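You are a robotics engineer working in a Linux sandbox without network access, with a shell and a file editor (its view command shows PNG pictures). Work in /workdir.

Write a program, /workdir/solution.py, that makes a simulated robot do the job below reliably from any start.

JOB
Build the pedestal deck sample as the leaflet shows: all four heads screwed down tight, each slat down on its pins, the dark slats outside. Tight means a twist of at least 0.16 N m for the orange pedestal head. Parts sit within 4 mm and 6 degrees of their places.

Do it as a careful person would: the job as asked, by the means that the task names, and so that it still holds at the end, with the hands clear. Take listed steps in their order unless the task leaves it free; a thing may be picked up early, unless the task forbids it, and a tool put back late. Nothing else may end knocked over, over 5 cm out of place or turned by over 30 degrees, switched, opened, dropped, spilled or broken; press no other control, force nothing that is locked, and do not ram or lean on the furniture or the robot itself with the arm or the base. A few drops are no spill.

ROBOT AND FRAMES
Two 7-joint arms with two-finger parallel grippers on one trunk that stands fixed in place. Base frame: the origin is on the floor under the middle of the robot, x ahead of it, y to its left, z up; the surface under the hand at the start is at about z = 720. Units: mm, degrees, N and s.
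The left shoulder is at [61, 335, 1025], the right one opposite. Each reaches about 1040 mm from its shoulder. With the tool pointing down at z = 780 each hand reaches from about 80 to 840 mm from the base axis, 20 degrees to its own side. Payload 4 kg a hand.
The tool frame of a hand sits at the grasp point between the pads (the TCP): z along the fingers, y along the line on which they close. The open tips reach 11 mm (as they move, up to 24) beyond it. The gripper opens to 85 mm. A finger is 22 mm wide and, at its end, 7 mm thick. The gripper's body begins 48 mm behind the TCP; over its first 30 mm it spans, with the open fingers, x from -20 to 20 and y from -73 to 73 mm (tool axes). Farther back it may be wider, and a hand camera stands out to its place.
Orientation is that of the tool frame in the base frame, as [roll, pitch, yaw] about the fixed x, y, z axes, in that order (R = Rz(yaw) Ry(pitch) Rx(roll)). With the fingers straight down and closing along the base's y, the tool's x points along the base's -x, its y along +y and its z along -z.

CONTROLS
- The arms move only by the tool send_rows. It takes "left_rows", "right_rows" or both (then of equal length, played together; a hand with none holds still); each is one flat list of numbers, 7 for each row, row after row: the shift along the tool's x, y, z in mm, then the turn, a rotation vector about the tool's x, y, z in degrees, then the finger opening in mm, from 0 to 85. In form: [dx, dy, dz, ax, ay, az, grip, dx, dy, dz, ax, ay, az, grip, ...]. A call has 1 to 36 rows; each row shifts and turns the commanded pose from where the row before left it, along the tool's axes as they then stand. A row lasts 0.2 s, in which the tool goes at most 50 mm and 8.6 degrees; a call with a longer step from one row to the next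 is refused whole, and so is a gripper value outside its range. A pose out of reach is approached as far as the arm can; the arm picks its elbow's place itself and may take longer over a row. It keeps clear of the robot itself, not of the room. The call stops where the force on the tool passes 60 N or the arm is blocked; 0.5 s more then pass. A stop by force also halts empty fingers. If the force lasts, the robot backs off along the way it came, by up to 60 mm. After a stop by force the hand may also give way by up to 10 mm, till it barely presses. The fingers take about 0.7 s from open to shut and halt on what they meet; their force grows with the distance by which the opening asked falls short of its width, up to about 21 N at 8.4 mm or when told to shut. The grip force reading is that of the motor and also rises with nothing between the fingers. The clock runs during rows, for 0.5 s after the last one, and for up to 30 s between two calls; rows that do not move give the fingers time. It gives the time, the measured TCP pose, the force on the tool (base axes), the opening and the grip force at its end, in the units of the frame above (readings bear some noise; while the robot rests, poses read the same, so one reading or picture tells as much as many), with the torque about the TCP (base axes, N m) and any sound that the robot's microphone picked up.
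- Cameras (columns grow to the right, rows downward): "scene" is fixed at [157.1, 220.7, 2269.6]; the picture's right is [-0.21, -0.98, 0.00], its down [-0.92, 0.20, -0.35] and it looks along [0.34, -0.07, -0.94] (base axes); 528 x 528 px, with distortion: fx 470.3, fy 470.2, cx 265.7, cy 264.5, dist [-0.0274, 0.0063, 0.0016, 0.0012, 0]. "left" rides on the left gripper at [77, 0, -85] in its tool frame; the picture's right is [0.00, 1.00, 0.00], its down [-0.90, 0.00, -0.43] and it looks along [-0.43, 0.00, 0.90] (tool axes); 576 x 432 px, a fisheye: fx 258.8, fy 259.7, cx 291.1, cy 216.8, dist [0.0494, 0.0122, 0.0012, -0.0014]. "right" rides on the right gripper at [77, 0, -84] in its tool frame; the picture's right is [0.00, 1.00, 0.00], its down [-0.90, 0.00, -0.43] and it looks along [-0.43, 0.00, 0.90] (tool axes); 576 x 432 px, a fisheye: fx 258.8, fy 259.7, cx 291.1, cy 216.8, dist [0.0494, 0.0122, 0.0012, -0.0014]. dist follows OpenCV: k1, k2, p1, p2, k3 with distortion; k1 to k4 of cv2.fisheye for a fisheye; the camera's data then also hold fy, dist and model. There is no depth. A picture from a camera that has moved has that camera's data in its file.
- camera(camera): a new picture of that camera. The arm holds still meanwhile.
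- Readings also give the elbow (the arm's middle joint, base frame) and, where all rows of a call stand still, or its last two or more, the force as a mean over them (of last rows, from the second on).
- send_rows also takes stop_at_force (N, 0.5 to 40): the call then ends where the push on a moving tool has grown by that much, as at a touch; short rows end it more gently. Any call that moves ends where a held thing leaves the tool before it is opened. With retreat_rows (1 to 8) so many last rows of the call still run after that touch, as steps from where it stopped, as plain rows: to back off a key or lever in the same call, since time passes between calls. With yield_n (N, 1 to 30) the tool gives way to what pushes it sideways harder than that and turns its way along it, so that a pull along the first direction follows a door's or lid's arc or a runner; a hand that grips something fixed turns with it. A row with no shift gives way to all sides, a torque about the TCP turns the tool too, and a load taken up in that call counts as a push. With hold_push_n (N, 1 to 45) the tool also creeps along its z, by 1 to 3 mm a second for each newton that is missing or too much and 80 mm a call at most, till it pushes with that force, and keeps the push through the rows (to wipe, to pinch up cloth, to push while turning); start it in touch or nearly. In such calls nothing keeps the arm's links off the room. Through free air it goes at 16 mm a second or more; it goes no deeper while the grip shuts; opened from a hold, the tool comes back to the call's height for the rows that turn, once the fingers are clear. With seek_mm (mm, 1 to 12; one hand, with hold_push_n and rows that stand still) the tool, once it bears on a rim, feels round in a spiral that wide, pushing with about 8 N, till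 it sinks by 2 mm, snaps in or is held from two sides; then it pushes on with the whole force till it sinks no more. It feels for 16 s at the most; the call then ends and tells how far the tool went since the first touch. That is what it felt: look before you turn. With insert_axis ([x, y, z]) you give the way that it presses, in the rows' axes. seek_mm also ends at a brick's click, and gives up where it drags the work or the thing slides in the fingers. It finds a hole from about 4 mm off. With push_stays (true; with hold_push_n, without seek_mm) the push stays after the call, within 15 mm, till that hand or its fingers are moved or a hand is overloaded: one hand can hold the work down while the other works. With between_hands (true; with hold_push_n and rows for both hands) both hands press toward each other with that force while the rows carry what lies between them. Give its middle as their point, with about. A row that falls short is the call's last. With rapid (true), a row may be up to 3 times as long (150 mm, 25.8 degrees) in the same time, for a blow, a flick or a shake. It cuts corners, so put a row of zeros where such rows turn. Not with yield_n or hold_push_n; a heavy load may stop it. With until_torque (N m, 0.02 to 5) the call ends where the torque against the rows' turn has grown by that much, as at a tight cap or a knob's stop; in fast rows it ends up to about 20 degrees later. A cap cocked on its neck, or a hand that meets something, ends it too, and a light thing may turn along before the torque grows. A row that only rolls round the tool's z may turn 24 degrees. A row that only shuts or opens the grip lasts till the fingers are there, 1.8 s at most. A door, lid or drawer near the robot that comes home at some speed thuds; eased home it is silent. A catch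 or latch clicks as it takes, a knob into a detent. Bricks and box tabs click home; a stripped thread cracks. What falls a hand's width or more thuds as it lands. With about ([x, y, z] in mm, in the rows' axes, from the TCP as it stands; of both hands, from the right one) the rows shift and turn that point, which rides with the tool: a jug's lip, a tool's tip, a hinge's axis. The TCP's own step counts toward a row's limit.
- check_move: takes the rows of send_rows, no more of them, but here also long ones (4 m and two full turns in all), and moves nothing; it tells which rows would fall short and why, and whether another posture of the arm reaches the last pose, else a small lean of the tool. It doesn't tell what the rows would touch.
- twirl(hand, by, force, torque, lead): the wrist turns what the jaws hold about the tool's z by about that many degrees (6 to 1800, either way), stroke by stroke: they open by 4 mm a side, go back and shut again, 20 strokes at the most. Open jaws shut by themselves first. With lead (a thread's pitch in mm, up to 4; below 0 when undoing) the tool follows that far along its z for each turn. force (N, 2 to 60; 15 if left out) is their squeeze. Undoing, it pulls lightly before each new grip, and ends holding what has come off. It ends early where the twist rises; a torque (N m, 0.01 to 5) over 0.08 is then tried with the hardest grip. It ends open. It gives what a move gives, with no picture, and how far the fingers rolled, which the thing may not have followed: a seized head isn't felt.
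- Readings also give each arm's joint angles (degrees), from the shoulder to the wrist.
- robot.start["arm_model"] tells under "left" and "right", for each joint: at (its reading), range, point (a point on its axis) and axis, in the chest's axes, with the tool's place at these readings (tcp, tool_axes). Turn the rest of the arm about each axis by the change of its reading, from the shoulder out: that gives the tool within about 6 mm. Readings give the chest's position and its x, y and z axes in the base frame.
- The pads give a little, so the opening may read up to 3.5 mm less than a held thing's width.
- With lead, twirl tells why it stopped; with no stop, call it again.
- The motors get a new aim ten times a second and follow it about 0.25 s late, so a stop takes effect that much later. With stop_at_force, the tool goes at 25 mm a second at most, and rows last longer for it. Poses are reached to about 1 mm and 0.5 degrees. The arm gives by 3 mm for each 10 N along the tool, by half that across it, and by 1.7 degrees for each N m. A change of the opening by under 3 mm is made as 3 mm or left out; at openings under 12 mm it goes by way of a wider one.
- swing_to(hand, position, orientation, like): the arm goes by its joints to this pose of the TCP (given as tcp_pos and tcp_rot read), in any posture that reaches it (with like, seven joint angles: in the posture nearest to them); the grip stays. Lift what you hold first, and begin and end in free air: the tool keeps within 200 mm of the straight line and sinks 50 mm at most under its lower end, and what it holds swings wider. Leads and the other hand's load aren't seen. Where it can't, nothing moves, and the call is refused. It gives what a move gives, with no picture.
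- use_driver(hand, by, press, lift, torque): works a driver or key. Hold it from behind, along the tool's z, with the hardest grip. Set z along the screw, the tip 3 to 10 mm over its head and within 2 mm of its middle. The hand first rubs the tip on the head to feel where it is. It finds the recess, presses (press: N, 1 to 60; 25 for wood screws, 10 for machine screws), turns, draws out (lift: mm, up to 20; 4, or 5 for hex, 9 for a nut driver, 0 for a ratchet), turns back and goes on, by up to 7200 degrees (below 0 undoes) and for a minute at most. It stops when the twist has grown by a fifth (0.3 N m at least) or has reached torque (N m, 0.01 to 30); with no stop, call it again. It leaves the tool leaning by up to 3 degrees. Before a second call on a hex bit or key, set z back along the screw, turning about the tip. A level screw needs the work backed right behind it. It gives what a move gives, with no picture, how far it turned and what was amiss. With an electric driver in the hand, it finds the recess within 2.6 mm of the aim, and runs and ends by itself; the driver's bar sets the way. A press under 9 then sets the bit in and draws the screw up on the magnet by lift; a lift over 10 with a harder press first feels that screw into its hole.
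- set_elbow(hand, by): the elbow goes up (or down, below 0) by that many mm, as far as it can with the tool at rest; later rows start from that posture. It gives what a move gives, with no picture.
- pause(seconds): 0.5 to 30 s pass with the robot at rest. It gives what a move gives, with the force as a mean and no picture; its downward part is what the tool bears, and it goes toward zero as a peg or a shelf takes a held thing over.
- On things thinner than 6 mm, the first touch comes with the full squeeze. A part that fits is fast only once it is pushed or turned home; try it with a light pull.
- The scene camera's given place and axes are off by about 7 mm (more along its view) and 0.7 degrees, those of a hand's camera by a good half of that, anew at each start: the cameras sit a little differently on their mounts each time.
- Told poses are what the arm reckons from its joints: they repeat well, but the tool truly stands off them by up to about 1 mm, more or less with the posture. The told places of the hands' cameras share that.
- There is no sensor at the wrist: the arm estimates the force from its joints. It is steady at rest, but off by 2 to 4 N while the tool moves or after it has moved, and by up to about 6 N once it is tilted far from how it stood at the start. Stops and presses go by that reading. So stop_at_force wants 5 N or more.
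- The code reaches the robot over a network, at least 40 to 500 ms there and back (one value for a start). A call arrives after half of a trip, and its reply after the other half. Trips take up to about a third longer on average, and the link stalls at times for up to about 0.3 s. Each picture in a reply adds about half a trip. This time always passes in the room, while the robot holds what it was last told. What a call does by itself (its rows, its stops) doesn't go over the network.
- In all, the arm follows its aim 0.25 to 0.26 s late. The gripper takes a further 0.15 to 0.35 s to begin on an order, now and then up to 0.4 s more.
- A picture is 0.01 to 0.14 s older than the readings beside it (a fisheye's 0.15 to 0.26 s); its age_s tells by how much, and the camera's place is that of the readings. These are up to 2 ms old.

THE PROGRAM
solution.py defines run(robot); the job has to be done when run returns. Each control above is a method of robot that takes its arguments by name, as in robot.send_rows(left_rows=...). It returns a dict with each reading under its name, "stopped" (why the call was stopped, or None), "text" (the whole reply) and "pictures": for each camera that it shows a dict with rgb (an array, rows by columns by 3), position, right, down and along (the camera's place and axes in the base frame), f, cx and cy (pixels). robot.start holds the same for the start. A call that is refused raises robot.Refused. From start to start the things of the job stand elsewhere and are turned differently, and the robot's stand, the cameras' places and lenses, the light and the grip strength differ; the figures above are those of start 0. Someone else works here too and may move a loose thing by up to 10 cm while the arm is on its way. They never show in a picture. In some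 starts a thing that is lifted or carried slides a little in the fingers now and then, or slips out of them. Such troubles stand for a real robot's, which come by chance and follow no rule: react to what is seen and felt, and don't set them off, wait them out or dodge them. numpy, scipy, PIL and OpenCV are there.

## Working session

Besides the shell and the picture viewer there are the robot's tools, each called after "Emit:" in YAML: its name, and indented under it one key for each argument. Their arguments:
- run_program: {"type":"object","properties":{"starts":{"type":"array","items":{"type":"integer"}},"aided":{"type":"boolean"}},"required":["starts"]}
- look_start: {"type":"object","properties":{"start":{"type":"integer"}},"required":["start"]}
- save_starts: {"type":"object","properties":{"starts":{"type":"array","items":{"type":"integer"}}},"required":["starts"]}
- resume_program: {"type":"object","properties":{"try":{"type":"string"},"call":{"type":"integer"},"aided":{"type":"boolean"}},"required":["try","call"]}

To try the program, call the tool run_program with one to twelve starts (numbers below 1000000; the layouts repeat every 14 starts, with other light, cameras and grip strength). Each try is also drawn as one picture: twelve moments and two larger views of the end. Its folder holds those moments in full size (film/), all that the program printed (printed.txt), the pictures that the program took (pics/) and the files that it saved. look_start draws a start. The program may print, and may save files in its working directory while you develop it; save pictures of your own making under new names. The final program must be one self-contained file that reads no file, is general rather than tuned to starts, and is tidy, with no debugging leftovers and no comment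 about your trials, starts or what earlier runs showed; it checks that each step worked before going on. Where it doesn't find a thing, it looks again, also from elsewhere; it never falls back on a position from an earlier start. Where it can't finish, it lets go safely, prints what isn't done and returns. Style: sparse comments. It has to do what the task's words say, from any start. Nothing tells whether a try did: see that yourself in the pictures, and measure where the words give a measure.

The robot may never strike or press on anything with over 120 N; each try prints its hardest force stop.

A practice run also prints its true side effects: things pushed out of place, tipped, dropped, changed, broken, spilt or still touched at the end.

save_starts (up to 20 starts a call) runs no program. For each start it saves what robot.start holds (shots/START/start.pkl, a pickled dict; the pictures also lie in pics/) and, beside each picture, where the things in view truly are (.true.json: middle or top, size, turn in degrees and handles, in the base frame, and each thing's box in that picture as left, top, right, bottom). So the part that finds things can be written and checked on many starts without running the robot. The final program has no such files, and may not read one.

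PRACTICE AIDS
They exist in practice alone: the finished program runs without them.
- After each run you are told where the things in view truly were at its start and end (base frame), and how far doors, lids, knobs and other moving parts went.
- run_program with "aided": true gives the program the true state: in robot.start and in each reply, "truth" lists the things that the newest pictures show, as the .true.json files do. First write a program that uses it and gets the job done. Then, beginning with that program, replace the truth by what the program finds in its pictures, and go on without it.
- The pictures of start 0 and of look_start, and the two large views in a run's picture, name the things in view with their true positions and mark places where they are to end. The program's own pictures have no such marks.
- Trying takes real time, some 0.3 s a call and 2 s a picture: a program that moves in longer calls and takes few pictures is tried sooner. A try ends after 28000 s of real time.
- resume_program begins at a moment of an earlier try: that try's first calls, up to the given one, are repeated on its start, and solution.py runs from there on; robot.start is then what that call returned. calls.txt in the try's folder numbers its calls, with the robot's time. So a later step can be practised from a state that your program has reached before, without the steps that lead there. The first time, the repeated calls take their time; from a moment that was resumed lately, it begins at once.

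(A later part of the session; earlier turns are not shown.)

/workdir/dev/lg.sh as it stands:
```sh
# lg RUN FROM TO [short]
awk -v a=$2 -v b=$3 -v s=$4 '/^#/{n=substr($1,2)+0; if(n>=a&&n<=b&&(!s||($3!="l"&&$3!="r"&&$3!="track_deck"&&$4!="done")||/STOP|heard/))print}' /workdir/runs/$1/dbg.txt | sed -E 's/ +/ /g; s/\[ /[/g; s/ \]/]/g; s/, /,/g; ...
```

Emit:
run_program:
  starts: [28,29,30,31,32,33,34,35,36,37,38,39]
  aided: true

```text
start 28: the program ran to its end; ended at 511 s after 227 calls; force stops 0; side effects: none; picture: runs/014_start28/film.png
truly, at the start (base frame, mm): black joist pad middle [590.0, -146.0, 735.0], turned -101.0 degrees; black joist pad middle [684.0, -367.0, 735.0], turned 20.0 degrees; black joist pad middle [684.0, -242.0, 735.0], turned 112.0 degrees; black joist pad middle [546.0, -389.0, 735.0], turned 103.0 degrees; aluminum joist middle [673.0, -2.0, 750.0], turned -90.0 degrees; ivory rim board middle [668.0, 688.0, 754.0], turned 0.0 degrees; aluminum joist middle [673.0, -70.0, 750.0], turned -90.0 degrees; ivory rim board middle [668.0, 733.0, 754.0], turned 0.0 degrees; walnut deck slat middle [673.0, 378.0, 741.0], turned 0.0 degrees; sand deck slat middle [673.0, 458.0, 741.0], turned 0.0 degrees; sand deck slat middle [673.0, 618.0, 741.0], turned 0.0 degrees; walnut deck slat middle [673.0, 538.0, 741.0], turned 0.0 degrees; orange pedestal head middle [840.0, -226.0, 753.0], turned -180.0 degrees; orange pedestal head middle [591.0, -238.0, 757.0], turned -159.0 degrees; orange pedestal head middle [793.0, -148.0, 757.0], turned 145.0 degrees; orange pedestal head middle [770.0, -363.0, 757.0], turned -47.0 degrees
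truly, at the end (base frame, mm): black joist pad middle [590.0, -146.0, 735.0], turned -101.0 degrees; black joist pad middle [684.0, -367.0, 735.0], turned 20.0 degrees; black joist pad middle [684.0, -242.0, 735.0], turned 112.0 degrees; black joist pad middle [546.0, -389.0, 734.0], turned 103.0 degrees; aluminum joist middle [673.0, -2.0, 750.0], turned -90.0 degrees; ivory rim board middle [668.0, 688.0, 754.0], turned 0.0 degrees; aluminum joist middle [673.0, -70.0, 750.0], turned -90.0 degrees; ivory rim board middle [668.0, 733.0, 754.0], turned 0.0 degrees; walnut deck slat middle [673.0, 378.0, 741.0], turned 0.0 degrees; sand deck slat middle [673.0, 458.0, 741.0], turned 0.0 degrees; sand deck slat middle [673.0, 618.0, 741.0], turned 0.0 degrees; walnut deck slat middle [673.0, 538.0, 741.0], turned 0.0 degrees; orange pedestal head middle [840.0, -226.0, 753.0], turned -180.0 degrees; orange pedestal head middle [743.0, 299.0, 782.0], turned -168.0 degrees; orange pedestal head middle [793.0, -148.0, 757.0], turned 145.0 degrees; orange pedestal head middle [667.0, -145.0, 757.0], turned -77.0 degrees
practice drops {'head': 2, 'pad': 2}
Trying again: a head left the fingers.
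Trying again: a head left the fingers.
Trying again: the left arm did not get there (out of reach).
Trying again: a head lies awkwardly.
Trying again: a head lies awkwardly.
Trying again: a head did not go into its seat.
Trying again: a head lies awkwardly.
Trying again: the seat of a head is out of reach.
Trying again: the seat of a head is out of reach.
Trying again: the seat of a head is out of reach.
Not done: head, head, head, head, pad, pad, pad, pad, joist, joist, rim, rim, sand, sand, walnut, walnut
END clock 510.5 cpu 120

start 29: the program ran to its end; ended at 573 s after 277 calls; force stops 0; side effects: none; picture: runs/014_start29/film.png
truly, at the start (base frame, mm): black joist pad middle [728.0, -315.0, 735.0], turned 145.0 degrees; black joist pad middle [770.0, -396.0, 732.0], turned 159.0 degrees; black joist pad middle [831.0, -278.0, 735.0], turned -157.0 degrees; black joist pad middle [590.0, -384.0, 735.0], turned 66.0 degrees; aluminum joist middle [739.0, -18.0, 750.0], turned -92.0 degrees; ivory rim board middle [718.0, 688.0, 754.0], turned 0.0 degrees; aluminum joist middle [723.0, -70.0, 750.0], turned -90.0 degrees; ivory rim board middle [718.0, 733.0, 754.0], turned 0.0 degrees; walnut deck slat middle [676.0, 386.0, 741.0], turned 0.0 degrees; sand deck slat middle [723.0, 458.0, 741.0], turned 0.0 degrees; sand deck slat middle [723.0, 618.0, 741.0], turned 0.0 degrees; walnut deck slat middle [723.0, 538.0, 741.0], turned 0.0 degrees; orange pedestal head middle [549.0, 8.0, 754.0], turned -51.0 degrees; orange pedestal head middle [583.0, -177.0, 757.0], turned 158.0 degrees; orange pedestal head middle [552.0, 100.0, 755.0], turned 175.0 degrees; orange pedestal head middle [678.0, -208.0, 757.0], turned 5.0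 degrees
truly, at the end (base frame, mm): black joist pad middle [728.0, -315.0, 735.0], turned 145.0 degrees; black joist pad middle [770.0, -396.0, 732.0], turned 159.0 degrees; black joist pad middle [831.0, -278.0, 735.0], turned -157.0 degrees; black joist pad middle [590.0, -384.0, 735.0], turned 66.0 degrees; aluminum joist middle [739.0, -18.0, 750.0], turned -92.0 degrees; ivory rim board middle [718.0, 688.0, 754.0], turned 0.0 degrees; aluminum joist middle [723.0, -70.0, 750.0], turned -90.0 degrees; ivory rim board middle [718.0, 733.0, 754.0], turned 0.0 degrees; walnut deck slat middle [676.0, 386.0, 741.0], turned 0.0 degrees; sand deck slat middle [723.0, 458.0, 741.0], turned 0.0 degrees; sand deck slat middle [723.0, 618.0, 741.0], turned 0.0 degrees; walnut deck slat middle [723.0, 538.0, 741.0], turned 0.0 degrees; orange pedestal head middle [607.0, -144.0, 757.0], turned 56.0 degrees; orange pedestal head middle [812.0, 302.0, 794.0], turned 167.0 degrees; orange pedestal head middle [552.0, 100.0, 754.0], turned 175.0 degrees; orange pedestal head middle [678.0, -208.0, 757.0], turned 5.0 degrees
practice drops {'head': 2, 'pad': 2}
Trying again: a head left the fingers.
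Trying again: a head left the fingers.
Trying again: a head is not where it was.
Trying again: a head is not where it was.
Trying again: a head is not where it was.
Trying again: a head did not go into its seat.
Trying again: a head lies awkwardly.
Trying again: a head lies awkwardly.
Trying again: a head did not go into its seat.
Trying again: a head did not go into its seat.
Not done: head, head, head, head, pad, pad, pad, pad, joist, joist, rim, rim, sand, sand, walnut, walnut
END clock 572.7 cpu 117

start 30: the program ran to its end; ended at 1328 s after 551 calls; force stops 0; side effects: none; picture: runs/014_start30/film.png
truly, at the start (base frame, mm): black joist pad middle [667.0, -177.0, 735.0], turned -139.0 degrees; black joist pad middle [576.0, -379.0, 735.0], turned -5.0 degrees; black joist pad middle [795.0, -166.0, 735.0], turned 42.0 degrees; black joist pad middle [807.0, -260.0, 735.0], turned -48.0 degrees; aluminum joist middle [673.0, -2.0, 750.0], turned -90.0 degrees; ivory rim board middle [668.0, 688.0, 754.0], turned 0.0 degrees; aluminum joist middle [673.0, -70.0, 750.0], turned -90.0 degrees; ivory rim board middle [668.0, 733.0, 754.0], turned 0.0 degrees; walnut deck slat middle [673.0, 378.0, 741.0], turned 0.0 degrees; sand deck slat middle [673.0, 458.0, 741.0], turned 0.0 degrees; sand deck slat middle [673.0, 618.0, 741.0], turned 0.0 degrees; walnut deck slat middle [673.0, 538.0, 741.0], turned 0.0 degrees; orange pedestal head middle [518.0, -162.0, 757.0], turned -8.0 degrees; orange pedestal head middle [526.0, -266.0, 757.0], turned -174.0 degrees; orange pedestal head middle [654.0, -260.0, 757.0], turned 78.0 degrees; orange pedestal head middle [745.0, -381.0, 757.0], turned 22.0 degrees
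truly, at the end (base frame, mm): aluminum joist middle [687.0, 267.0, 813.0], turned -90.0 degrees; ivory rim board middle [801.0, 183.0, 818.0], turned -89.0 degrees; aluminum joist middle [688.0, 98.0, 813.0], turned -90.0 degrees; ivory rim board middle [574.0, 183.0, 818.0], turned -89.0 degrees; walnut deck slat middle [768.0, 182.0, 832.0], turned 90.0 degrees; sand deck slat middle [714.0, 183.0, 832.0], turned -90.0 degrees; sand deck slat middle [661.0, 182.0, 832.0], turned -90.0 degrees; walnut deck slat middle [609.0, 182.0, 832.0], turned 90.0 degrees; vice screw bar middle [358.0, -580.0, 926.0], turned to -0.0 degrees (shut 0.0, open 200.0); vice jaw middle [432.0, -580.0, 950.0], slid to -0.0 (shut 0.0, open 80.0)
truly, parts that move: vice screw bar turns from 0 (shut) to 200 (open) degrees: -0 at the start, -0 to -0 on the way, -0 at the end; vice jaw slides from 0 (shut) to 80 (open) mm: -0 at the start, -0 to -0 on the way, -0 at the end
practice drops {'rim': 1, 'sand': 1, 'walnut': 1}
Trying again: a rim left the fingers.
Trying again: a rim left the fingers.
Trying again: a walnut left the fingers.
Trying again: a sand left the fingers.
Trying again: a walnut left the fingers.
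Trying again: a walnut left the fingers.
Trying again: a walnut is not where it was.
Trying again: the fingers did not get round a walnut.
The deck sample is built.
END clock 1328.2 cpu 149

start 31: the program ran to its end; ended at 445 s after 169 calls; force stops 0; side effects: none; picture: runs/014_start31/film.png
truly, at the start (base frame, mm): black joist pad middle [738.0, -323.0, 735.0], turned -162.0 degrees; black joist pad middle [641.0, -379.0, 735.0], turned 25.0 degrees; black joist pad middle [805.0, -160.0, 735.0], turned 149.0 degrees; black joist pad middle [816.0, -274.0, 735.0], turned -9.0 degrees; aluminum joist middle [637.0, -6.0, 750.0], turned 98.0 degrees; ivory rim board middle [668.0, 688.0, 754.0], turned 0.0 degrees; aluminum joist middle [673.0, -70.0, 750.0], turned -90.0 degrees; ivory rim board middle [668.0, 733.0, 754.0], turned 0.0 degrees; walnut deck slat middle [673.0, 378.0, 741.0], turned 0.0 degrees; sand deck slat middle [673.0, 458.0, 741.0], turned 0.0 degrees; sand deck slat middle [673.0, 618.0, 741.0], turned 0.0 degrees; walnut deck slat middle [673.0, 538.0, 741.0], turned 0.0 degrees; orange pedestal head middle [575.0, -133.0, 757.0], turned -113.0 degrees; orange pedestal head middle [589.0, -235.0, 757.0], turned -127.0 degrees; orange pedestal head middle [550.0, -355.0, 757.0], turned -60.0 degrees; orange pedestal head middle [685.0, -239.0, 757.0], turned 129.0 degrees
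truly, at the end (base frame, mm): black joist pad middle [738.0, -323.0, 735.0], turned -162.0 degrees; black joist pad middle [641.0, -379.0, 735.0], turned 25.0 degrees; black joist pad middle [805.0, -160.0, 735.0], turned 149.0 degrees; black joist pad middle [816.0, -274.0, 735.0], turned -9.0 degrees; aluminum joist middle [638.0, -6.0, 750.0], turned 98.0 degrees; ivory rim board middle [668.0, 688.0, 754.0], turned 0.0 degrees; aluminum joist middle [673.0, -70.0, 750.0], turned -90.0 degrees; ivory rim board middle [668.0, 733.0, 754.0], turned 0.0 degrees; walnut deck slat middle [673.0, 378.0, 741.0], turned 0.0 degrees; sand deck slat middle [673.0, 458.0, 741.0], turned 0.0 degrees; sand deck slat middle [673.0, 618.0, 741.0], turned 0.0 degrees; walnut deck slat middle [673.0, 538.0, 741.0], turned 0.0 degrees; orange pedestal head middle [740.0, 268.0, 794.0], turned -110.0 degrees; orange pedestal head middle [589.0, -235.0, 757.0], turned -127.0 degrees; orange pedestal head middle [550.0, -355.0, 757.0], turned -60.0 degrees; orange pedestal head middle [685.0, -239.0, 757.0], turned 129.0 degrees
practice drops {'head': 2, 'pad': 2}
Trying again: a head left the fingers.
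Trying again: a head left the fingers.
Trying again: a head is not where it was.
Trying again: a head is not where it was.
Trying again: a head lies awkwardly.
Trying again: a head lies awkwardly.
Trying again: a head lies awkwardly.
Trying again: a head lies awkwardly.
Trying again: a head is not where it was.
Trying again: a head lies awkwardly.
Not done: head, head, head, head, pad, pad, pad, pad, joist, joist, rim, rim, sand, sand, walnut, walnut
END clock 444.4 cpu 128

start 32: the program ran to its end; ended at 925 s after 361 calls; force stops 0; side effects: none; picture: runs/014_start32/film.png
truly, at the start (base frame, mm): black joist pad middle [561.0, -364.0, 735.0], turned -180.0 degrees; black joist pad middle [546.0, -142.0, 735.0], turned -51.0 degrees; black joist pad middle [689.0, -234.0, 735.0], turned 126.0 degrees; black joist pad middle [827.0, -231.0, 733.0], turned -24.0 degrees; aluminum joist middle [542.0, 144.0, 750.0], turned -178.0 degrees; ivory rim board middle [668.0, 688.0, 754.0], turned 0.0 degrees; aluminum joist middle [703.0, -5.0, 750.0], turned -100.0 degrees; ivory rim board middle [668.0, 733.0, 754.0], turned 0.0 degrees; walnut deck slat middle [673.0, 378.0, 741.0], turned 0.0 degrees; sand deck slat middle [673.0, 458.0, 741.0], turned 0.0 degrees; sand deck slat middle [673.0, 618.0, 741.0], turned 0.0 degrees; walnut deck slat middle [673.0, 538.0, 741.0], turned 0.0 degrees; orange pedestal head middle [669.0, -133.0, 757.0], turned -163.0 degrees; orange pedestal head middle [691.0, -367.0, 757.0], turned 3.0 degrees; orange pedestal head middle [842.0, -152.0, 752.0], turned -80.0 degrees; orange pedestal head middle [768.0, -373.0, 757.0], turned -2.0 degrees
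truly, at the end (base frame, mm): black joist pad middle [561.0, -364.0, 735.0], turned -180.0 degrees; black joist pad middle [546.0, -142.0, 735.0], turned -51.0 degrees; black joist pad middle [689.0, -234.0, 735.0], turned 126.0 degrees; black joist pad middle [828.0, -231.0, 733.0], turned -23.0 degrees; aluminum joist middle [542.0, 144.0, 750.0], turned -178.0 degrees; ivory rim board middle [668.0, 688.0, 754.0], turned 0.0 degrees; aluminum joist middle [703.0, -5.0, 750.0], turned -100.0 degrees; ivory rim board middle [668.0, 733.0, 754.0], turned 0.0 degrees; walnut deck slat middle [673.0, 378.0, 741.0], turned 0.0 degrees; sand deck slat middle [673.0, 458.0, 741.0], turned 0.0 degrees; sand deck slat middle [673.0, 618.0, 741.0], turned 0.0 degrees; walnut deck slat middle [673.0, 538.0, 741.0], turned 0.0 degrees; orange pedestal head middle [739.0, 268.0, 782.0], turned -157.0 degrees; orange pedestal head middle [737.0, 98.0, 782.0], turned -66.0 degrees; orange pedestal head middle [633.0, 99.0, 794.0], turned -80.0 degrees; orange pedestal head middle [635.0, 269.0, 782.0], turned -5.0 degrees
truly, parts that move: vice screw bar turns from 0 (shut) to 200 (open) degrees: -0 at the start, -0 to -0 on the way, -0 at the end
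practice drops {'head': 2, 'pad': 2}
Trying again: a head left the fingers.
Trying again: a head left the fingers.
Trying again: a head left the fingers.
Trying again: a head left the fingers.
Trying again: a head left the fingers.
Trying again: a head left the fingers.
Trying again: a head left the fingers.
Trying again: a head left the fingers.
Trying again: a head is not where it was.
Trying again: a head does not sit right.
No head was found.
Not done: head, pad, pad, pad, pad, joist, joist, rim, rim, sand, sand, walnut, walnut
END clock 925.3 cpu 132

start 33: the program ran to its end; ended at 1561 s after 630 calls; force stops 0; side effects: none; picture: runs/014_start33/film.png
truly, at the start (base frame, mm): black joist pad middle [529.0, -293.0, 735.0], turned 171.0 degrees; black joist pad middle [646.0, -370.0, 735.0], turned -177.0 degrees; black joist pad middle [551.0, -185.0, 735.0], turned -158.0 degrees; black joist pad middle [736.0, -247.0, 735.0], turned -91.0 degrees; aluminum joist middle [724.0, -2.0, 750.0], turned 89.0 degrees; ivory rim board middle [668.0, 688.0, 754.0], turned 0.0 degrees; aluminum joist middle [673.0, -70.0, 750.0], turned -90.0 degrees; ivory rim board middle [668.0, 733.0, 754.0], turned 0.0 degrees; walnut deck slat middle [622.0, 373.0, 741.0], turned -172.0 degrees; sand deck slat middle [673.0, 458.0, 741.0], turned 0.0 degrees; sand deck slat middle [673.0, 618.0, 741.0], turned 0.0 degrees; walnut deck slat middle [673.0, 538.0, 741.0], turned 0.0 degrees; orange pedestal head middle [841.0, -250.0, 753.0], turned 14.0 degrees; orange pedestal head middle [692.0, -151.0, 757.0], turned -162.0 degrees; orange pedestal head middle [747.0, -366.0, 757.0], turned 109.0 degrees; orange pedestal head middle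 [668.0, -242.0, 757.0], turned 180.0 degrees
truly, at the end (base frame, mm): black joist pad middle [739.0, 99.0, 790.0], turned 172.0 degrees; black joist pad middle [635.0, 99.0, 790.0], turned -178.0 degrees; aluminum joist middle [688.0, 99.0, 813.0], turned 90.0 degrees; ivory rim board middle [802.0, 183.0, 818.0], turned -90.0 degrees; aluminum joist middle [689.0, 269.0, 813.0], turned -90.0 degrees; ivory rim board middle [574.0, 185.0, 818.0], turned -90.0 degrees; walnut deck slat middle [595.0, -109.0, 755.0], turned -89.0 degrees; sand deck slat middle [663.0, 185.0, 832.0], turned -90.0 degrees; sand deck slat middle [714.0, 184.0, 832.0], turned -90.0 degrees; walnut deck slat middle [673.0, 538.0, 741.0], turned 0.0 degrees; orange pedestal head middle [635.0, 99.0, 782.0], turned 29.0 degrees; orange pedestal head middle [636.0, 269.0, 782.0], turned 109.0 degrees; orange pedestal head middle [739.0, 98.0, 782.0], turned -179.0 degrees; vice screw bar middle [358.0, -580.0, 926.0], turned to -0.0 degrees (shut 0.0, open 200.0); vice jaw middle [433.0, -580.0, 950.0], slid to -0.0 (shut 0.0, open 80.0)
truly, parts that move: vice screw bar turns from 0 (shut) to 200 (open) degrees: -0 at the start, -0 to -0 on the way, -0 at the end; vice jaw slides from 0 (shut) to 80 (open) mm: -0 at the start, -0 to -0 on the way, -0 at the end
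practice drops {'sand': 2, 'walnut': 2}
Trying again: the left arm did not get there (out of reach).
Trying again: a rim does not sit right.
Trying again: a sand left the fingers.
Trying again: a walnut left the fingers.
Trying again: a sand left the fingers.
Trying again: a walnut left the fingers.
Trying again: a walnut is not where it was.
Trying again: a walnut is not where it was.
Trying again: a walnut does not sit in the fingers as it did.
Trying again: a walnut left the fingers.
Trying again: a walnut does not sit in the fingers as it did.
Trying again: a walnut does not sit in the fingers as it did.
Trying again: a walnut does not sit in the fingers as it did.
Trying again: a walnut does not sit in the fingers as it did.
Trying again: a walnut does not sit in the fingers as it did.
Not done: walnut, walnut
END clock 1560.5 cpu 160

start 34: the program ran to its end; ended at 1434 s after 593 calls; force stops 0; side effects: none; picture: runs/014_start34/film.png
truly, at the start (base frame, mm): black joist pad middle [577.0, -365.0, 735.0], turned -99.0 degrees; black joist pad middle [686.0, -396.0, 732.0], turned 16.0 degrees; black joist pad middle [825.0, -153.0, 734.0], turned 117.0 degrees; black joist pad middle [675.0, -226.0, 735.0], turned 180.0 degrees; aluminum joist middle [673.0, -2.0, 750.0], turned -90.0 degrees; ivory rim board middle [668.0, 688.0, 754.0], turned 0.0 degrees; aluminum joist middle [673.0, -70.0, 750.0], turned -90.0 degrees; ivory rim board middle [668.0, 733.0, 754.0], turned 0.0 degrees; walnut deck slat middle [673.0, 378.0, 741.0], turned 0.0 degrees; sand deck slat middle [673.0, 458.0, 741.0], turned 0.0 degrees; sand deck slat middle [673.0, 618.0, 741.0], turned 0.0 degrees; walnut deck slat middle [673.0,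 538.0, 741.0], turned 0.0 degrees; orange pedestal head middle [516.0, -142.0, 757.0], turned -50.0 degrees; orange pedestal head middle [771.0, -350.0, 757.0], turned -48.0 degrees; orange pedestal head middle [559.0, -233.0, 757.0], turned 142.0 degrees; orange pedestal head middle [679.0, -152.0, 757.0], turned -106.0 degrees
truly, at the end (base frame, mm): black joist pad middle [738.0, 97.0, 790.0], turned -103.0 degrees; black joist pad middle [637.0, 268.0, 790.0], turned 15.0 degrees; black joist pad middle [634.0, 98.0, 790.0], turned 119.0 degrees; aluminum joist middle [689.0, 268.0, 813.0], turned -91.0 degrees; ivory rim board middle [802.0, 182.0, 818.0], turned 89.0 degrees; aluminum joist middle [687.0, 97.0, 813.0], turned -91.0 degrees; ivory rim board middle [574.0, 184.0, 818.0], turned -91.0 degrees; walnut deck slat middle [767.0, 182.0, 832.0], turned 90.0 degrees; sand deck slat middle [715.0, 182.0, 832.0], turned -91.0 degrees; sand deck slat middle [663.0, 183.0, 832.0], turned -91.0 degrees; walnut deck slat middle [608.0, 184.0, 832.0], turned -91.0 degrees; orange pedestal head middle [634.0, 98.0, 782.0], turned -46.0 degrees; orange pedestal head middle [738.0, 97.0, 782.0], turned 144.0 degrees; orange pedestal head middle [636.0, 268.0, 782.0], turned -104.0 degrees; vice screw bar middle [358.0, -580.0, 926.0], turned to -0.0 degrees (shut 0.0, open 200.0); vice jaw middle [432.0, -580.0, 950.0], slid to -0.0 (shut 0.0, open 80.0)
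truly, parts that move: vice screw bar turns from 0 (shut) to 200 (open) degrees: -0 at the start, -0 to -0 on the way, -0 at the end; vice jaw slides from 0 (shut) to 80 (open) mm: -0 at the start, -0 to -0 on the way, -0 at the end
practice drops {'rim': 1, 'sand': 1, 'walnut': 1}
Trying again: a head is not where it was.
Trying again: a rim left the fingers.
Trying again: a rim left the fingers.
Trying again: a walnut left the fingers.
Trying again: a sand left the fingers.
Trying again: a walnut left the fingers.
Trying again: a walnut cannot be seated as it is held.
Trying again: a walnut left the fingers.
Trying again: a walnut lies awkwardly.
The deck sample is built.
END clock 1433.8 cpu 139

start 35: the program ran to its end; ended at 631 s after 247 calls; force stops 0; side effects: none; picture: runs/014_start35/film.png
truly, at the start (base frame, mm): black joist pad middle [558.0, -306.0, 735.0], turned 177.0 degrees; black joist pad middle [572.0, -378.0, 735.0], turned -145.0 degrees; black joist pad middle [774.0, -169.0, 735.0], turned -47.0 degrees; black joist pad middle [661.0, -350.0, 735.0], turned -39.0 degrees; aluminum joist middle [673.0, -2.0, 750.0], turned -90.0 degrees; ivory rim board middle [668.0, 688.0, 754.0], turned 0.0 degrees; aluminum joist middle [673.0, -70.0, 750.0], turned -90.0 degrees; ivory rim board middle [668.0, 733.0, 754.0], turned 0.0 degrees; walnut deck slat middle [673.0, 378.0, 741.0], turned 0.0 degrees; sand deck slat middle [673.0, 458.0, 741.0], turned 0.0 degrees; sand deck slat middle [673.0, 618.0, 741.0], turned 0.0 degrees; walnut deck slat middle [673.0, 538.0, 741.0], turned 0.0 degrees; orange pedestal head middle [744.0, -354.0, 757.0], turned -152.0 degrees; orange pedestal head middle [580.0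, -142.0, 757.0], turned -60.0 degrees; orange pedestal head middle [668.0, -152.0, 757.0], turned 180.0 degrees; orange pedestal head middle [776.0, -244.0, 757.0], turned 86.0 degrees
truly, at the end (base frame, mm): black joist pad middle [558.0, -306.0, 735.0], turned 178.0 degrees; black joist pad middle [572.0, -378.0, 735.0], turned -145.0 degrees; black joist pad middle [774.0, -169.0, 735.0], turned -47.0 degrees; black joist pad middle [661.0, -350.0, 735.0], turned -39.0 degrees; aluminum joist middle [673.0, -2.0, 750.0], turned -90.0 degrees; ivory rim board middle [668.0, 688.0, 754.0], turned 0.0 degrees; aluminum joist middle [673.0, -70.0, 750.0], turned -90.0 degrees; ivory rim board middle [668.0, 733.0, 754.0], turned 0.0 degrees; walnut deck slat middle [673.0, 378.0, 741.0], turned 0.0 degrees; sand deck slat middle [673.0, 458.0, 741.0], turned 0.0 degrees; sand deck slat middle [673.0, 618.0, 741.0], turned 0.0 degrees; walnut deck slat middle [673.0, 538.0, 741.0], turned 0.0 degrees; orange pedestal head middle [744.0, -354.0, 757.0], turned -152.0 degrees; orange pedestal head middle [740.0, 268.0, 782.0], turned 47.0 degrees; orange pedestal head middle [740.0, 98.0, 794.0], turned 180.0 degrees; orange pedestal head middle [776.0, -244.0, 757.0], turned 86.0 degrees
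practice drops {'head': 2, 'pad': 2}
Trying again: a head left the fingers.
Trying again: a head left the fingers.
Trying again: a head lies otherwise than it seemed.
Trying again: a head left the fingers.
Trying again: a head lies awkwardly.
Trying again: a head lies awkwardly.
Trying again: a head is not where it was.
Trying again: a head lies awkwardly.
Trying again: a head is not where it was.
Trying again: a head lies awkwardly.
Trying again: a head is not where it was.
Trying again: a head lies awkwardly.
Trying again: a head is not where it was.
Not done: head, head, head, pad, pad, pad, pad, joist, joist, rim, rim, sand, sand, walnut, walnut
END clock 631.4 cpu 114

start 36: the program ran to its end; ended at 502 s after 198 calls; force stops 0; side effects: deck head1 on the floor; picture: runs/014_start36/film.png
truly, at the start (base frame, mm): black joist pad middle [793.0, -223.0, 735.0], turned -152.0 degrees; black joist pad middle [673.0, -376.0, 735.0], turned -34.0 degrees; black joist pad middle [763.0, -152.0, 735.0], turned -90.0 degrees; black joist pad middle [815.0, -319.0, 735.0], turned 177.0 degrees; aluminum joist middle [673.0, -2.0, 750.0], turned -90.0 degrees; ivory rim board middle [668.0, 688.0, 754.0], turned 0.0 degrees; aluminum joist middle [673.0, -70.0, 750.0], turned -90.0 degrees; ivory rim board middle [668.0, 733.0, 754.0], turned 0.0 degrees; walnut deck slat middle [673.0, 378.0, 741.0], turned 0.0 degrees; sand deck slat middle [673.0, 458.0, 741.0], turned 0.0 degrees; sand deck slat middle [673.0, 618.0, 741.0], turned 0.0 degrees; walnut deck slat middle [673.0, 538.0, 741.0], turned 0.0 degrees; orange pedestal head middle [536.0, -140.0, 757.0], turned -84.0 degrees; orange pedestal head middle [667.0, -214.0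, 757.0], turned -171.0 degrees; orange pedestal head middle [662.0, -132.0, 757.0], turned 102.0 degrees; orange pedestal head middle [520.0, -343.0, 757.0], turned -176.0 degrees
truly, at the end (base frame, mm): black joist pad middle [793.0, -223.0, 735.0], turned -152.0 degrees; black joist pad middle [673.0, -376.0, 735.0], turned -34.0 degrees; black joist pad middle [763.0, -152.0, 735.0], turned -90.0 degrees; black joist pad middle [815.0, -319.0, 735.0], turned 178.0 degrees; aluminum joist middle [673.0, -2.0, 750.0], turned -90.0 degrees; ivory rim board middle [668.0, 688.0, 754.0], turned 0.0 degrees; aluminum joist middle [673.0, -70.0, 750.0], turned -90.0 degrees; ivory rim board middle [668.0, 733.0, 754.0], turned 0.0 degrees; walnut deck slat middle [673.0, 378.0, 741.0], turned 0.0 degrees; sand deck slat middle [673.0, 458.0, 741.0], turned 0.0 degrees; sand deck slat middle [673.0, 618.0, 741.0], turned 0.0 degrees; walnut deck slat middle [673.0, 538.0, 741.0], turned 0.0 degrees; orange pedestal head middle [667.0, -214.0, 757.0], turned -170.0 degrees; orange pedestal head middle [740.0, 268.0, 794.0], turned 100.0 degrees; orange pedestal head middle [520.0, -343.0, 757.0], turned -176.0 degrees; vice screw bar middle [358.0, -580.0, 926.0], turned to -0.0 degrees (shut 0.0, open 200.0)
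truly, parts that move: vice screw bar turns from 0 (shut) to 200 (open) degrees: -0 at the start, -0 to -0 on the way, -0 at the end
practice drops {'head': 2, 'pad': 2}
Trying again: a head left the fingers.
Trying again: a head is not where it was.
Trying again: a head is not where it was.
Trying again: a head lies awkwardly.
Trying again: a head lies awkwardly.
Trying again: a head is not where it was.
Trying again: a head is not where it was.
Trying again: a head is not where it was.
Trying again: a head is not where it was.
Trying again: a head left the fingers.
Not done: head, head, head, head, pad, pad, pad, pad, joist, joist, rim, rim, sand, sand, walnut, walnut
END clock 502.1 cpu 149

start 37: the program ran to its end; ended at 1363 s after 487 calls; force stops 0; side effects: none; picture: runs/014_start37/film.png
truly, at the start (base frame, mm): black joist pad middle [520.0, -321.0, 735.0], turned 143.0 degrees; black joist pad middle [645.0, -391.0, 734.0], turned -168.0 degrees; black joist pad middle [804.0, -159.0, 735.0], turned 82.0 degrees; black joist pad middle [652.0, -321.0, 735.0], turned -175.0 degrees; aluminum joist middle [817.0, 9.0, 750.0], turned -91.0 degrees; ivory rim board middle [668.0, 688.0, 754.0], turned 0.0 degrees; aluminum joist middle [673.0, -70.0, 750.0], turned -90.0 degrees; ivory rim board middle [668.0, 733.0, 754.0], turned 0.0 degrees; walnut deck slat middle [673.0, 378.0, 741.0], turned 0.0 degrees; sand deck slat middle [673.0, 458.0, 741.0], turned 0.0 degrees; sand deck slat middle [673.0, 618.0, 741.0], turned 0.0 degrees; walnut deck slat middle [673.0, 538.0, 741.0], turned 0.0 degrees; orange pedestal head middle [583.0, -142.0, 757.0], turned 41.0 degrees; orange pedestal head middle [573.0, -242.0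, 757.0], turned 180.0 degrees; orange pedestal head middle [767.0, -329.0, 757.0], turned 10.0 degrees; orange pedestal head middle [713.0, -186.0, 757.0], turned -115.0 degrees
truly, at the end (base frame, mm): black joist pad middle [740.0, 267.0, 790.0], turned 137.0 degrees; black joist pad middle [636.0, 97.0, 790.0], turned 180.0 degrees; black joist pad middle [636.0, 267.0, 790.0], turned 82.0 degrees; aluminum joist middle [688.0, 97.0, 813.0], turned -90.0 degrees; ivory rim board middle [801.0, 182.0, 818.0], turned -90.0 degrees; aluminum joist middle [687.0, 267.0, 813.0], turned -90.0 degrees; ivory rim board middle [574.0, 182.0, 818.0], turned -90.0 degrees; walnut deck slat middle [675.0, 377.0, 741.0], turned -1.0 degrees; sand deck slat middle [714.0, 182.0, 832.0], turned -90.0 degrees; sand deck slat middle [679.0, 598.0, 741.0], turned 0.0 degrees; walnut deck slat middle [673.0, 538.0, 741.0], turned 0.0 degrees; orange pedestal head middle [740.0, 268.0, 782.0], turned 44.0 degrees; orange pedestal head middle [636.0, 98.0, 782.0], turned 11.0 degrees; orange pedestal head middle [636.0, 268.0, 782.0], turned -113.0 degrees; vice screw bar middle [358.0, -580.0, 926.0], turned to -0.0 degrees (shut 0.0, open 200.0); vice jaw middle [432.0, -580.0, 950.0], slid to -0.0 (shut 0.0, open 80.0)
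truly, parts that move: vice screw bar turns from 0 (shut) to 200 (open) degrees: -0 at the start, -0 to -0 on the way, -0 at the end; vice jaw slides from 0 (shut) to 80 (open) mm: -0 at the start, -0 to -0 on the way, -0 at the end
practice drops {'rim': 1, 'sand': 1, 'walnut': 1}
Trying again: a rim left the fingers.
Trying again: a rim left the fingers.
Trying again: a walnut left the fingers.
Trying again: a sand left the fingers.
Trying again: a sand lies awkwardly.
Trying again: a sand lies awkwardly.
Trying again: a sand lies awkwardly.
Trying again: a sand lies awkwardly.
Trying again: a sand lies awkwardly.
Trying again: a sand lies awkwardly.
Trying again: a sand lies awkwardly.
Trying again: a sand lies awkwardly.
Trying again: a sand lies awkwardly.
Not done: sand, walnut, walnut
END clock 1362.8 cpu 151

start 38: the program ran to its end; ended at 1297 s after 459 calls; force stops 0; side effects: none; picture: runs/014_start38/film.png
truly, at the start (base frame, mm): black joist pad middle [539.0, -266.0, 735.0], turned 177.0 degrees; black joist pad middle [690.0, -366.0, 735.0], turned -61.0 degrees; black joist pad middle [780.0, -332.0, 735.0], turned 111.0 degrees; black joist pad middle [825.0, -227.0, 735.0], turned -112.0 degrees; aluminum joist middle [673.0, -2.0, 750.0], turned -90.0 degrees; ivory rim board middle [668.0, 688.0, 754.0], turned 0.0 degrees; aluminum joist middle [673.0, -70.0, 750.0], turned -90.0 degrees; ivory rim board middle [668.0, 733.0, 754.0], turned 0.0 degrees; walnut deck slat middle [673.0, 378.0, 741.0], turned 0.0 degrees; sand deck slat middle [624.0, 471.0, 741.0], turned -2.0 degrees; sand deck slat middle [673.0, 618.0, 741.0], turned 0.0 degrees; walnut deck slat middle [673.0, 538.0, 741.0], turned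 0.0 degrees; orange pedestal head middle [517.0, -182.0, 757.0], turned 69.0 degrees; orange pedestal head middle [694.0, -144.0, 757.0], turned 15.0 degrees; orange pedestal head middle [785.0, -127.0, 757.0], turned -93.0 degrees; orange pedestal head middle [579.0, -363.0, 757.0], turned 155.0 degrees
truly, at the end (base frame, mm): black joist pad middle [740.0, 268.0, 790.0], turned 179.0 degrees; black joist pad middle [740.0, 98.0, 790.0], turned -61.0 degrees; black joist pad middle [637.0, 268.0, 790.0], turned 110.0 degrees; black joist pad middle [637.0, 98.0, 790.0], turned -101.0 degrees; aluminum joist middle [689.0, 267.0, 813.0], turned -90.0 degrees; ivory rim board middle [803.0, 182.0, 818.0], turned -90.0 degrees; aluminum joist middle [689.0, 98.0, 813.0], turned -90.0 degrees; ivory rim board middle [576.0, 183.0, 818.0], turned -90.0 degrees; walnut deck slat middle [673.0, 378.0, 741.0], turned 0.0 degrees; sand deck slat middle [624.0, 471.0, 741.0], turned -2.0 degrees; sand deck slat middle [687.0, 596.0, 741.0], turned 1.0 degrees; walnut deck slat middle [673.0, 537.0, 741.0], turned 0.0 degrees; orange pedestal head middle [740.0, 268.0, 782.0], turned 70.0 degrees; orange pedestal head middle [740.0, 98.0, 782.0], turned 15.0 degrees; orange pedestal head middle [636.0, 98.0, 782.0], turned -91.0 degrees; orange pedestal head middle [636.0, 268.0, 782.0], turned 158.0 degrees
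practice drops {'sand': 2, 'walnut': 2}
Trying again: a sand left the fingers.
Trying again: a sand left the fingers.
Trying again: a sand lies awkwardly.
Trying again: a sand lies awkwardly.
Trying again: a sand lies awkwardly.
Trying again: a sand lies awkwardly.
Trying again: a sand lies awkwardly.
Trying again: a sand lies awkwardly.
Trying again: a sand lies awkwardly.
Trying again: a sand lies awkwardly.
Not done: sand, sand, walnut, walnut
END clock 1296.6 cpu 115

start 39: the program ran to its end; ended at 1065 s after 572 calls; force stops 0; side effects: none; picture: runs/014_start39/film.png
truly, at the start (base frame, mm): black joist pad middle [526.0, -381.0, 735.0], turned 179.0 degrees; black joist pad middle [681.0, -394.0, 732.0], turned -119.0 degrees; black joist pad middle [763.0, -152.0, 735.0], turned -90.0 degrees; black joist pad middle [809.0, -223.0, 735.0], turned 65.0 degrees; aluminum joist middle [673.0, -2.0, 750.0], turned -90.0 degrees; ivory rim board middle [668.0, 688.0, 754.0], turned 0.0 degrees; aluminum joist middle [673.0, -70.0, 750.0], turned -90.0 degrees; ivory rim board middle [668.0, 733.0, 754.0], turned 0.0 degrees; walnut deck slat middle [673.0, 378.0, 741.0], turned 0.0 degrees; sand deck slat middle [673.0, 458.0, 741.0], turned 0.0 degrees; sand deck slat middle [673.0, 618.0, 741.0], turned 0.0 degrees; walnut deck slat middle [639.0, 539.0, 741.0], turned -178.0 degrees; orange pedestal head middle [532.0, -137.0, 757.0], turned -47.0 degrees; orange pedestal head middle [786.0, -349.0, 757.0], turned 149.0 degrees; orange pedestal head middle [657.0, -169.0, 757.0], turned -90.0 degrees; orange pedestal head middle [647.0, -278.0, 757.0], turned 11.0 degrees
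truly, at the end (base frame, mm): black joist pad middle [526.0, -381.0, 735.0], turned 179.0 degrees; black joist pad middle [681.0, -395.0, 732.0], turned -119.0 degrees; black joist pad middle [763.0, -152.0, 735.0], turned -90.0 degrees; black joist pad middle [809.0, -223.0, 735.0], turned 65.0 degrees; aluminum joist middle [673.0, -3.0, 750.0], turned -90.0 degrees; ivory rim board middle [668.0, 688.0, 754.0], turned 0.0 degrees; aluminum joist middle [673.0, -70.0, 750.0], turned -90.0 degrees; ivory rim board middle [668.0, 733.0, 754.0], turned 0.0 degrees; walnut deck slat middle [672.0, 386.0, 741.0], turned 5.0 degrees; sand deck slat middle [673.0, 458.0, 741.0], turned 0.0 degrees; sand deck slat middle [673.0, 618.0, 741.0], turned 0.0 degrees; walnut deck slat middle [639.0, 539.0, 741.0], turned -178.0 degrees; orange pedestal head middle [737.0, 309.0, 782.0], turned -16.0 degrees; orange pedestal head middle [594.0, -145.0, 757.0], turned -166.0 degrees; orange pedestal head middle [771.0, 143.0, 794.0], turned -83.0 degrees; orange pedestal head middle [696.0, 32.0, 752.0], turned -34.0 degrees
practice drops {'head': 2, 'pad': 2}
Trying again: a head left the fingers.
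Trying again: a head left the fingers.
Trying again: a head left the fingers.
Trying again: a head left the fingers.
Trying again: a head did not go into its seat.
Trying again: the left arm did not get there (out of reach).
Trying again: a head did not go into its seat.
Trying again: a head did not go into its seat.
Trying again: a head did not go into its seat.
Trying again: a head did not go into its seat.
Trying again: a head did not go into its seat.
Trying again: a head did not go into its seat.
Not done: head, head, head, pad, pad, pad, pad, joist, joist, rim, rim, sand, sand, walnut, walnut
END clock 1064.6 cpu 151
```

```bash
cd /workdir; ls runs | tail -13; ps aux | grep -c rp.py; sh dev/lg.sh 014_start28 26 230 s | cut -c1-175 | head -70
```

```text
013_start0
014_start28
014_start29
014_start30
014_start31
014_start32
014_start33
014_start34
014_start35
014_start36
014_start37
014_start38
014_start39
1
#26 t43 take_stock 
#26 t43 take_stock 
#26 t43 take_stock 
#26 t43 take_stock 
#26 t43 take_stock 
#26 t43 take_stock 
#26 t43 STEP ('head',52.0,85.0)
#28 t59 still_there merit 0.89 moved [1.2 0.4 -0.1] [-0. 0. 0.]; head at [590.8 -237.9 756.1] yaw -45.0 lean 0.0 | err [-0.2 0.1 -0.9] yaw 0.0 tilt 0
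#30 t63 still_there merit 0.79 moved [-0.2 -0.3 0.] [0. -0.1 0.]; head at [590.6 -238.2 756.2] yaw -45.0 lean 0.0 | err [-0.4 -0.2 -0.8] yaw 0.0 tilt 0
#31 t65 grasp left True gap 53.5 of 53 tilt 15
#33 t68 INJECTED head [606. -182. 811.]
#33 t68 !! travel a head left the fingers
#40 t82 take_stock 
#43 t95 still_there merit 0.89 moved [1.7 -0.1 -0.] [-0.1 -0. 0.]; head at [587.4 -234.9 756.4] yaw -45.0 lean 0.1 | err [0.4 0.1 -0.6] yaw 0.0 tilt 0
#45 t99 still_there merit 0.82 moved [-0.2 -0.1 0.] [0. -0.1 0.]; head at [587.1 -234.9 756.5] yaw -45.0 lean 0.1 | err [0.1 0.1 -0.5] yaw 0.0 tilt 0
#46 t101 grasp left True gap 53.5 of 53 tilt 15
#48 t107 INJECTED head [742. 265. 817.]
#48 t107 !! travel a head left the fingers
#54 t116 find_deck [688.1 182.6 730.7] -0.04
#54 t116 take_stock 
#75 t159 take_stock 
#77 t183 still_there merit 0.91 moved [0. 0.8 0.] [0.1 -0.1 -0.]; head at [768.5 -362.8 755.9] yaw 0.0 lean 0.1 | err [-1.5 0.2 -1.1] yaw 0.0 tilt 0
#79 t186 still_there merit 0.69 moved [0.4 -0.8 0.2] [0. -0.1 -0.]; head at [769. -363.6 756.1] yaw 0.0 lean 0.2 | err [-1. -0.6 -0.9] yaw 0.0 tilt 0
#80 t189 grasp right True gap 53.2 of 53 tilt 0
#83 t194 measure_hold merit 0.80 moved [0.5 -0. 0.5] [0.1 -0. -0.]; head at [668. -145.2 785.7] yaw -0.1 lean 0.3 | err [-1. -0.2 -1.3] yaw 0.0 tilt 0
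#90 t207 still_there merit 0.86 moved [1.2 0. -0.1] [-0. -0. 0.]; head at [668.4 -145.1 756.7] yaw -30.1 lean 0.0 | err [0.4 -0.1 -0.3] yaw 0.0 tilt 0
#92 t211 still_there merit 0.85 moved [-0.1 0.1 -0.1] [0. -0.1 -0.]; head at [668.2 -144.9 756.6] yaw -30.1 lean 0.1 | err [0.2 0.1 -0.4] yaw 0.0 tilt 0
#93 t213 grasp left True gap 53.5 of 53 tilt 15
#95 t219 !! travel the left arm did not get there (out of reach)
#97 t225 untangle [-10.3,-6.6,-0.5,118.7,0.0,67.9,9.8]
#107 t248 take_stock 
#107 t248 !! fit_part a head lies awkwardly
#113 t266 take_stock 
#113 t266 !! fit_part a head lies awkwardly
#119 t283 take_stock 
#140 t326 take_stock 
#143 t357 still_there merit 0.85 moved [0.3 -0. -0.] [-0. 0. -0.]; head at [668.4 -143.8 756.4] yaw -30.0 lean 0.0 | err [0.4 0.2 -0.6] yaw 0.0 tilt 0
#145 t361 still_there merit 0.79 moved [-0.5 -0. 0.] [0. -0.1 0.]; head at [667.8 -143.8 756.4] yaw -30.0 lean 0.1 | err [-0.2 0.2 -0.6] yaw 0.0 tilt 0
#146 t363 grasp left True gap 54.0 of 53 tilt 15
#149 t370 measure_hold merit 0.77 moved [0.1 -0. 0.5] [0.1 -0.6 0.]; head at [740.3 265.9 825.1] yaw -30.2 lean 0.7 | err [0.3 -0.1 0.1] yaw 0.0 tilt 0
#150 t371 l 4 to [738.3 270.3 810.] err [1.6 -3. 3.5] 0.6 gap 54.0 F [0.6,1.7,2.0] j [-32 65 50 12] t 0.14 STOP row 4 force
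#151 t373 l 13 to [738.3 270.3 793.5] err [2.5 -3. 17.3] 0.8 gap 54.0 F [0.4,0.9,1.9] j [-31 65 49 12] t 0.17 STOP row 7 force
#153 t375 measure_hold merit 0.80 moved [-0.1 0. -0.1] [0. 0.1 0.]; head at [742.8 266.4 822.] yaw -30.4 lean 0.7 | err [-0.2 -0.6 -0.] yaw 0.0 tilt 0
#155 t378 l 11 to [739.7 271. 793.6] err [2.2 -2.9 17.5] 0.6 gap 54.0 F [-0.3,0.5,0.7] j [-31 65 49 12] t 0.08 STOP row 6 force
#157 t380 measure_hold merit 0.79 moved [0. -0. 0.1] [-0. -0. -0.]; head at [743.4 266.5 821.2] yaw -30.2 lean 0.6 | err [-0.6 -0.5 0.2] yaw 0.0 tilt 0
#159 t381 measure_hold merit 0.76 moved [-0. 0. -0.2] [-0. 0.1 -0.]; head at [741.9 267.6 811.3] yaw -45.6 lean 0.3 | err [-0.1 -0.4 -0.7] yaw 0.0 tilt 0
#161 t383 measure_hold merit 0.77 moved [0.1 -0.1 -0.1] [0. -0.1 0.]; head at [741. 266.8 811.3] yaw -60.8 lean 0.3 | err [-0. -0.2 -0.7] yaw 0.0 tilt 1
#163 t386 l 11 to [741.7 273.9 793.8] err [-1.4 -5. 17.2] 0.5 gap 54.0 F [-0.2,1.0,1.2] j [-41 56 61 46] t 0.18 STOP row 5 force
#165 t387 measure_hold merit 0.80 moved [0. 0.1 0.1] [0. 0.1 0.]; head at [742. 266.4 821.4] yaw -60.8 lean 0.2 | err [0. -0.6 0.4] yaw 0.0 tilt 0
#166 t388 l 4 to [743.3 273.1 810.1] err [-0.1 -2.9 1.] 0.4 gap 54.0 F [-0.6,0.5,2.1] j [-44 48 69 63] t 0.17 STOP row 4 force
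#167 t388 measure_hold merit 0.71 moved [-0.1 0.1 0.1] [-0.1 0.2 -0.]; head at [743.8 267.6 811.7] yaw -75.5 lean 0.3 | err [-0.2 -0.4 -0.3] yaw 0.0 tilt 0
#169 t390 measure_hold merit 0.71 moved [-0.1 -0.2 0.2] [-0.1 -0.1 -0.]; head at [744.3 267. 811.9] yaw -90.7 lean 0.6 | err [0.3 0. -0.1] yaw 0.0 tilt 0
#171 t393 l 11 to [743.6 272.9 793.3] err [0.6 -3.2 17.6] 0.4 gap 54.0 F [-0.6,1.2,1.2] j [-47 39 77 79] t 0.11 STOP row 4 force
#173 t394 measure_hold merit 0.72 moved [-0. 0.1 0.1] [-0.1 0.2 -0.]; head at [743.8 266.8 822.1] yaw -90.7 lean 0.3 | err [-0.2 -0.2 0.1] yaw 0.0 tilt 0
#175 t397 l 11 to [743.1 274.3 793.2] err [-0.1 -4.8 17.7] 0.3 gap 54.0 F [-0.6,0.3,1.6] j [-46 40 76 79] t 0.19 STOP row 4 force
#177 t398 measure_hold merit 0.74 moved [0. 0. 0.1] [0. 0.2 0.]; head at [743. 266.5 821.8] yaw -90.7 lean 0.0 | err [0. -0.5 0.8] yaw 0.0 tilt 0
#178 t400 l 4 to [741.3 274.8 809.6] err [-0.1 -5. 1.6] 0.4 gap 54.0 F [-0.5,0.3,2.0] j [-46 41 76 80] t 0.25 STOP row 4 force
#179 t402 l 12 to [740.1 274.8 793.1] err [1.1 -5. 18.1] 0.4 gap 54.0 F [-1.1,0.5,2.9] j [-46 41 76 80] t 0.17 STOP row 4 force
#181 t403 measure_hold merit 0.77 moved [-0. -0.1 0.1] [0. 0. 0.]; head at [740.7 266.9 822.1] yaw -91.0 lean 0.3 | err [-0.3 -0.1 0.1] yaw 0.0 tilt 0
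#183 t406 l 11 to [741. 277.1 793.1] err [0.2 -7.4 18.] 0.3 gap 54.0 F [-1.5,0.3,1.2] j [-46 42 75 79] t 0.18 STOP row 5 force
#185 t407 measure_hold merit 0.77 moved [-0. 0. 0.1] [-0. 0.1 -0.]; head at [740.9 266.8 822.4] yaw -90.7 lean 0.2 | err [-0.1 -0.2 0.4] yaw 0.0 tilt 0
#186 t408 l 4 to [740.8 275. 809.5] err [0.2 -5.1 2.8] 0.5 gap 54.0 F [-0.9,1.3,0.6] j [-46 41 76 80] t 0.16 STOP row 4 force
#187 t410 l 12 to [740.8 272.8 793.] err [0.1 -3. 18.1] 0.4 gap 54.0 F [-1.5,1.6,0.6] j [-46 41 76 80] t 0.18 STOP row 5 force
#188 t411 !! insert a head did not go into its seat
#198 t431 take_stock 
#198 t431 !! fit_part a head lies awkwardly
#204 t447 take_stock 
#225 t487 take_stock 
#225 t487 !! fit_part the seat of a head is out of reach
#225 t487 !! fit_part the seat of a head is out of reach
```

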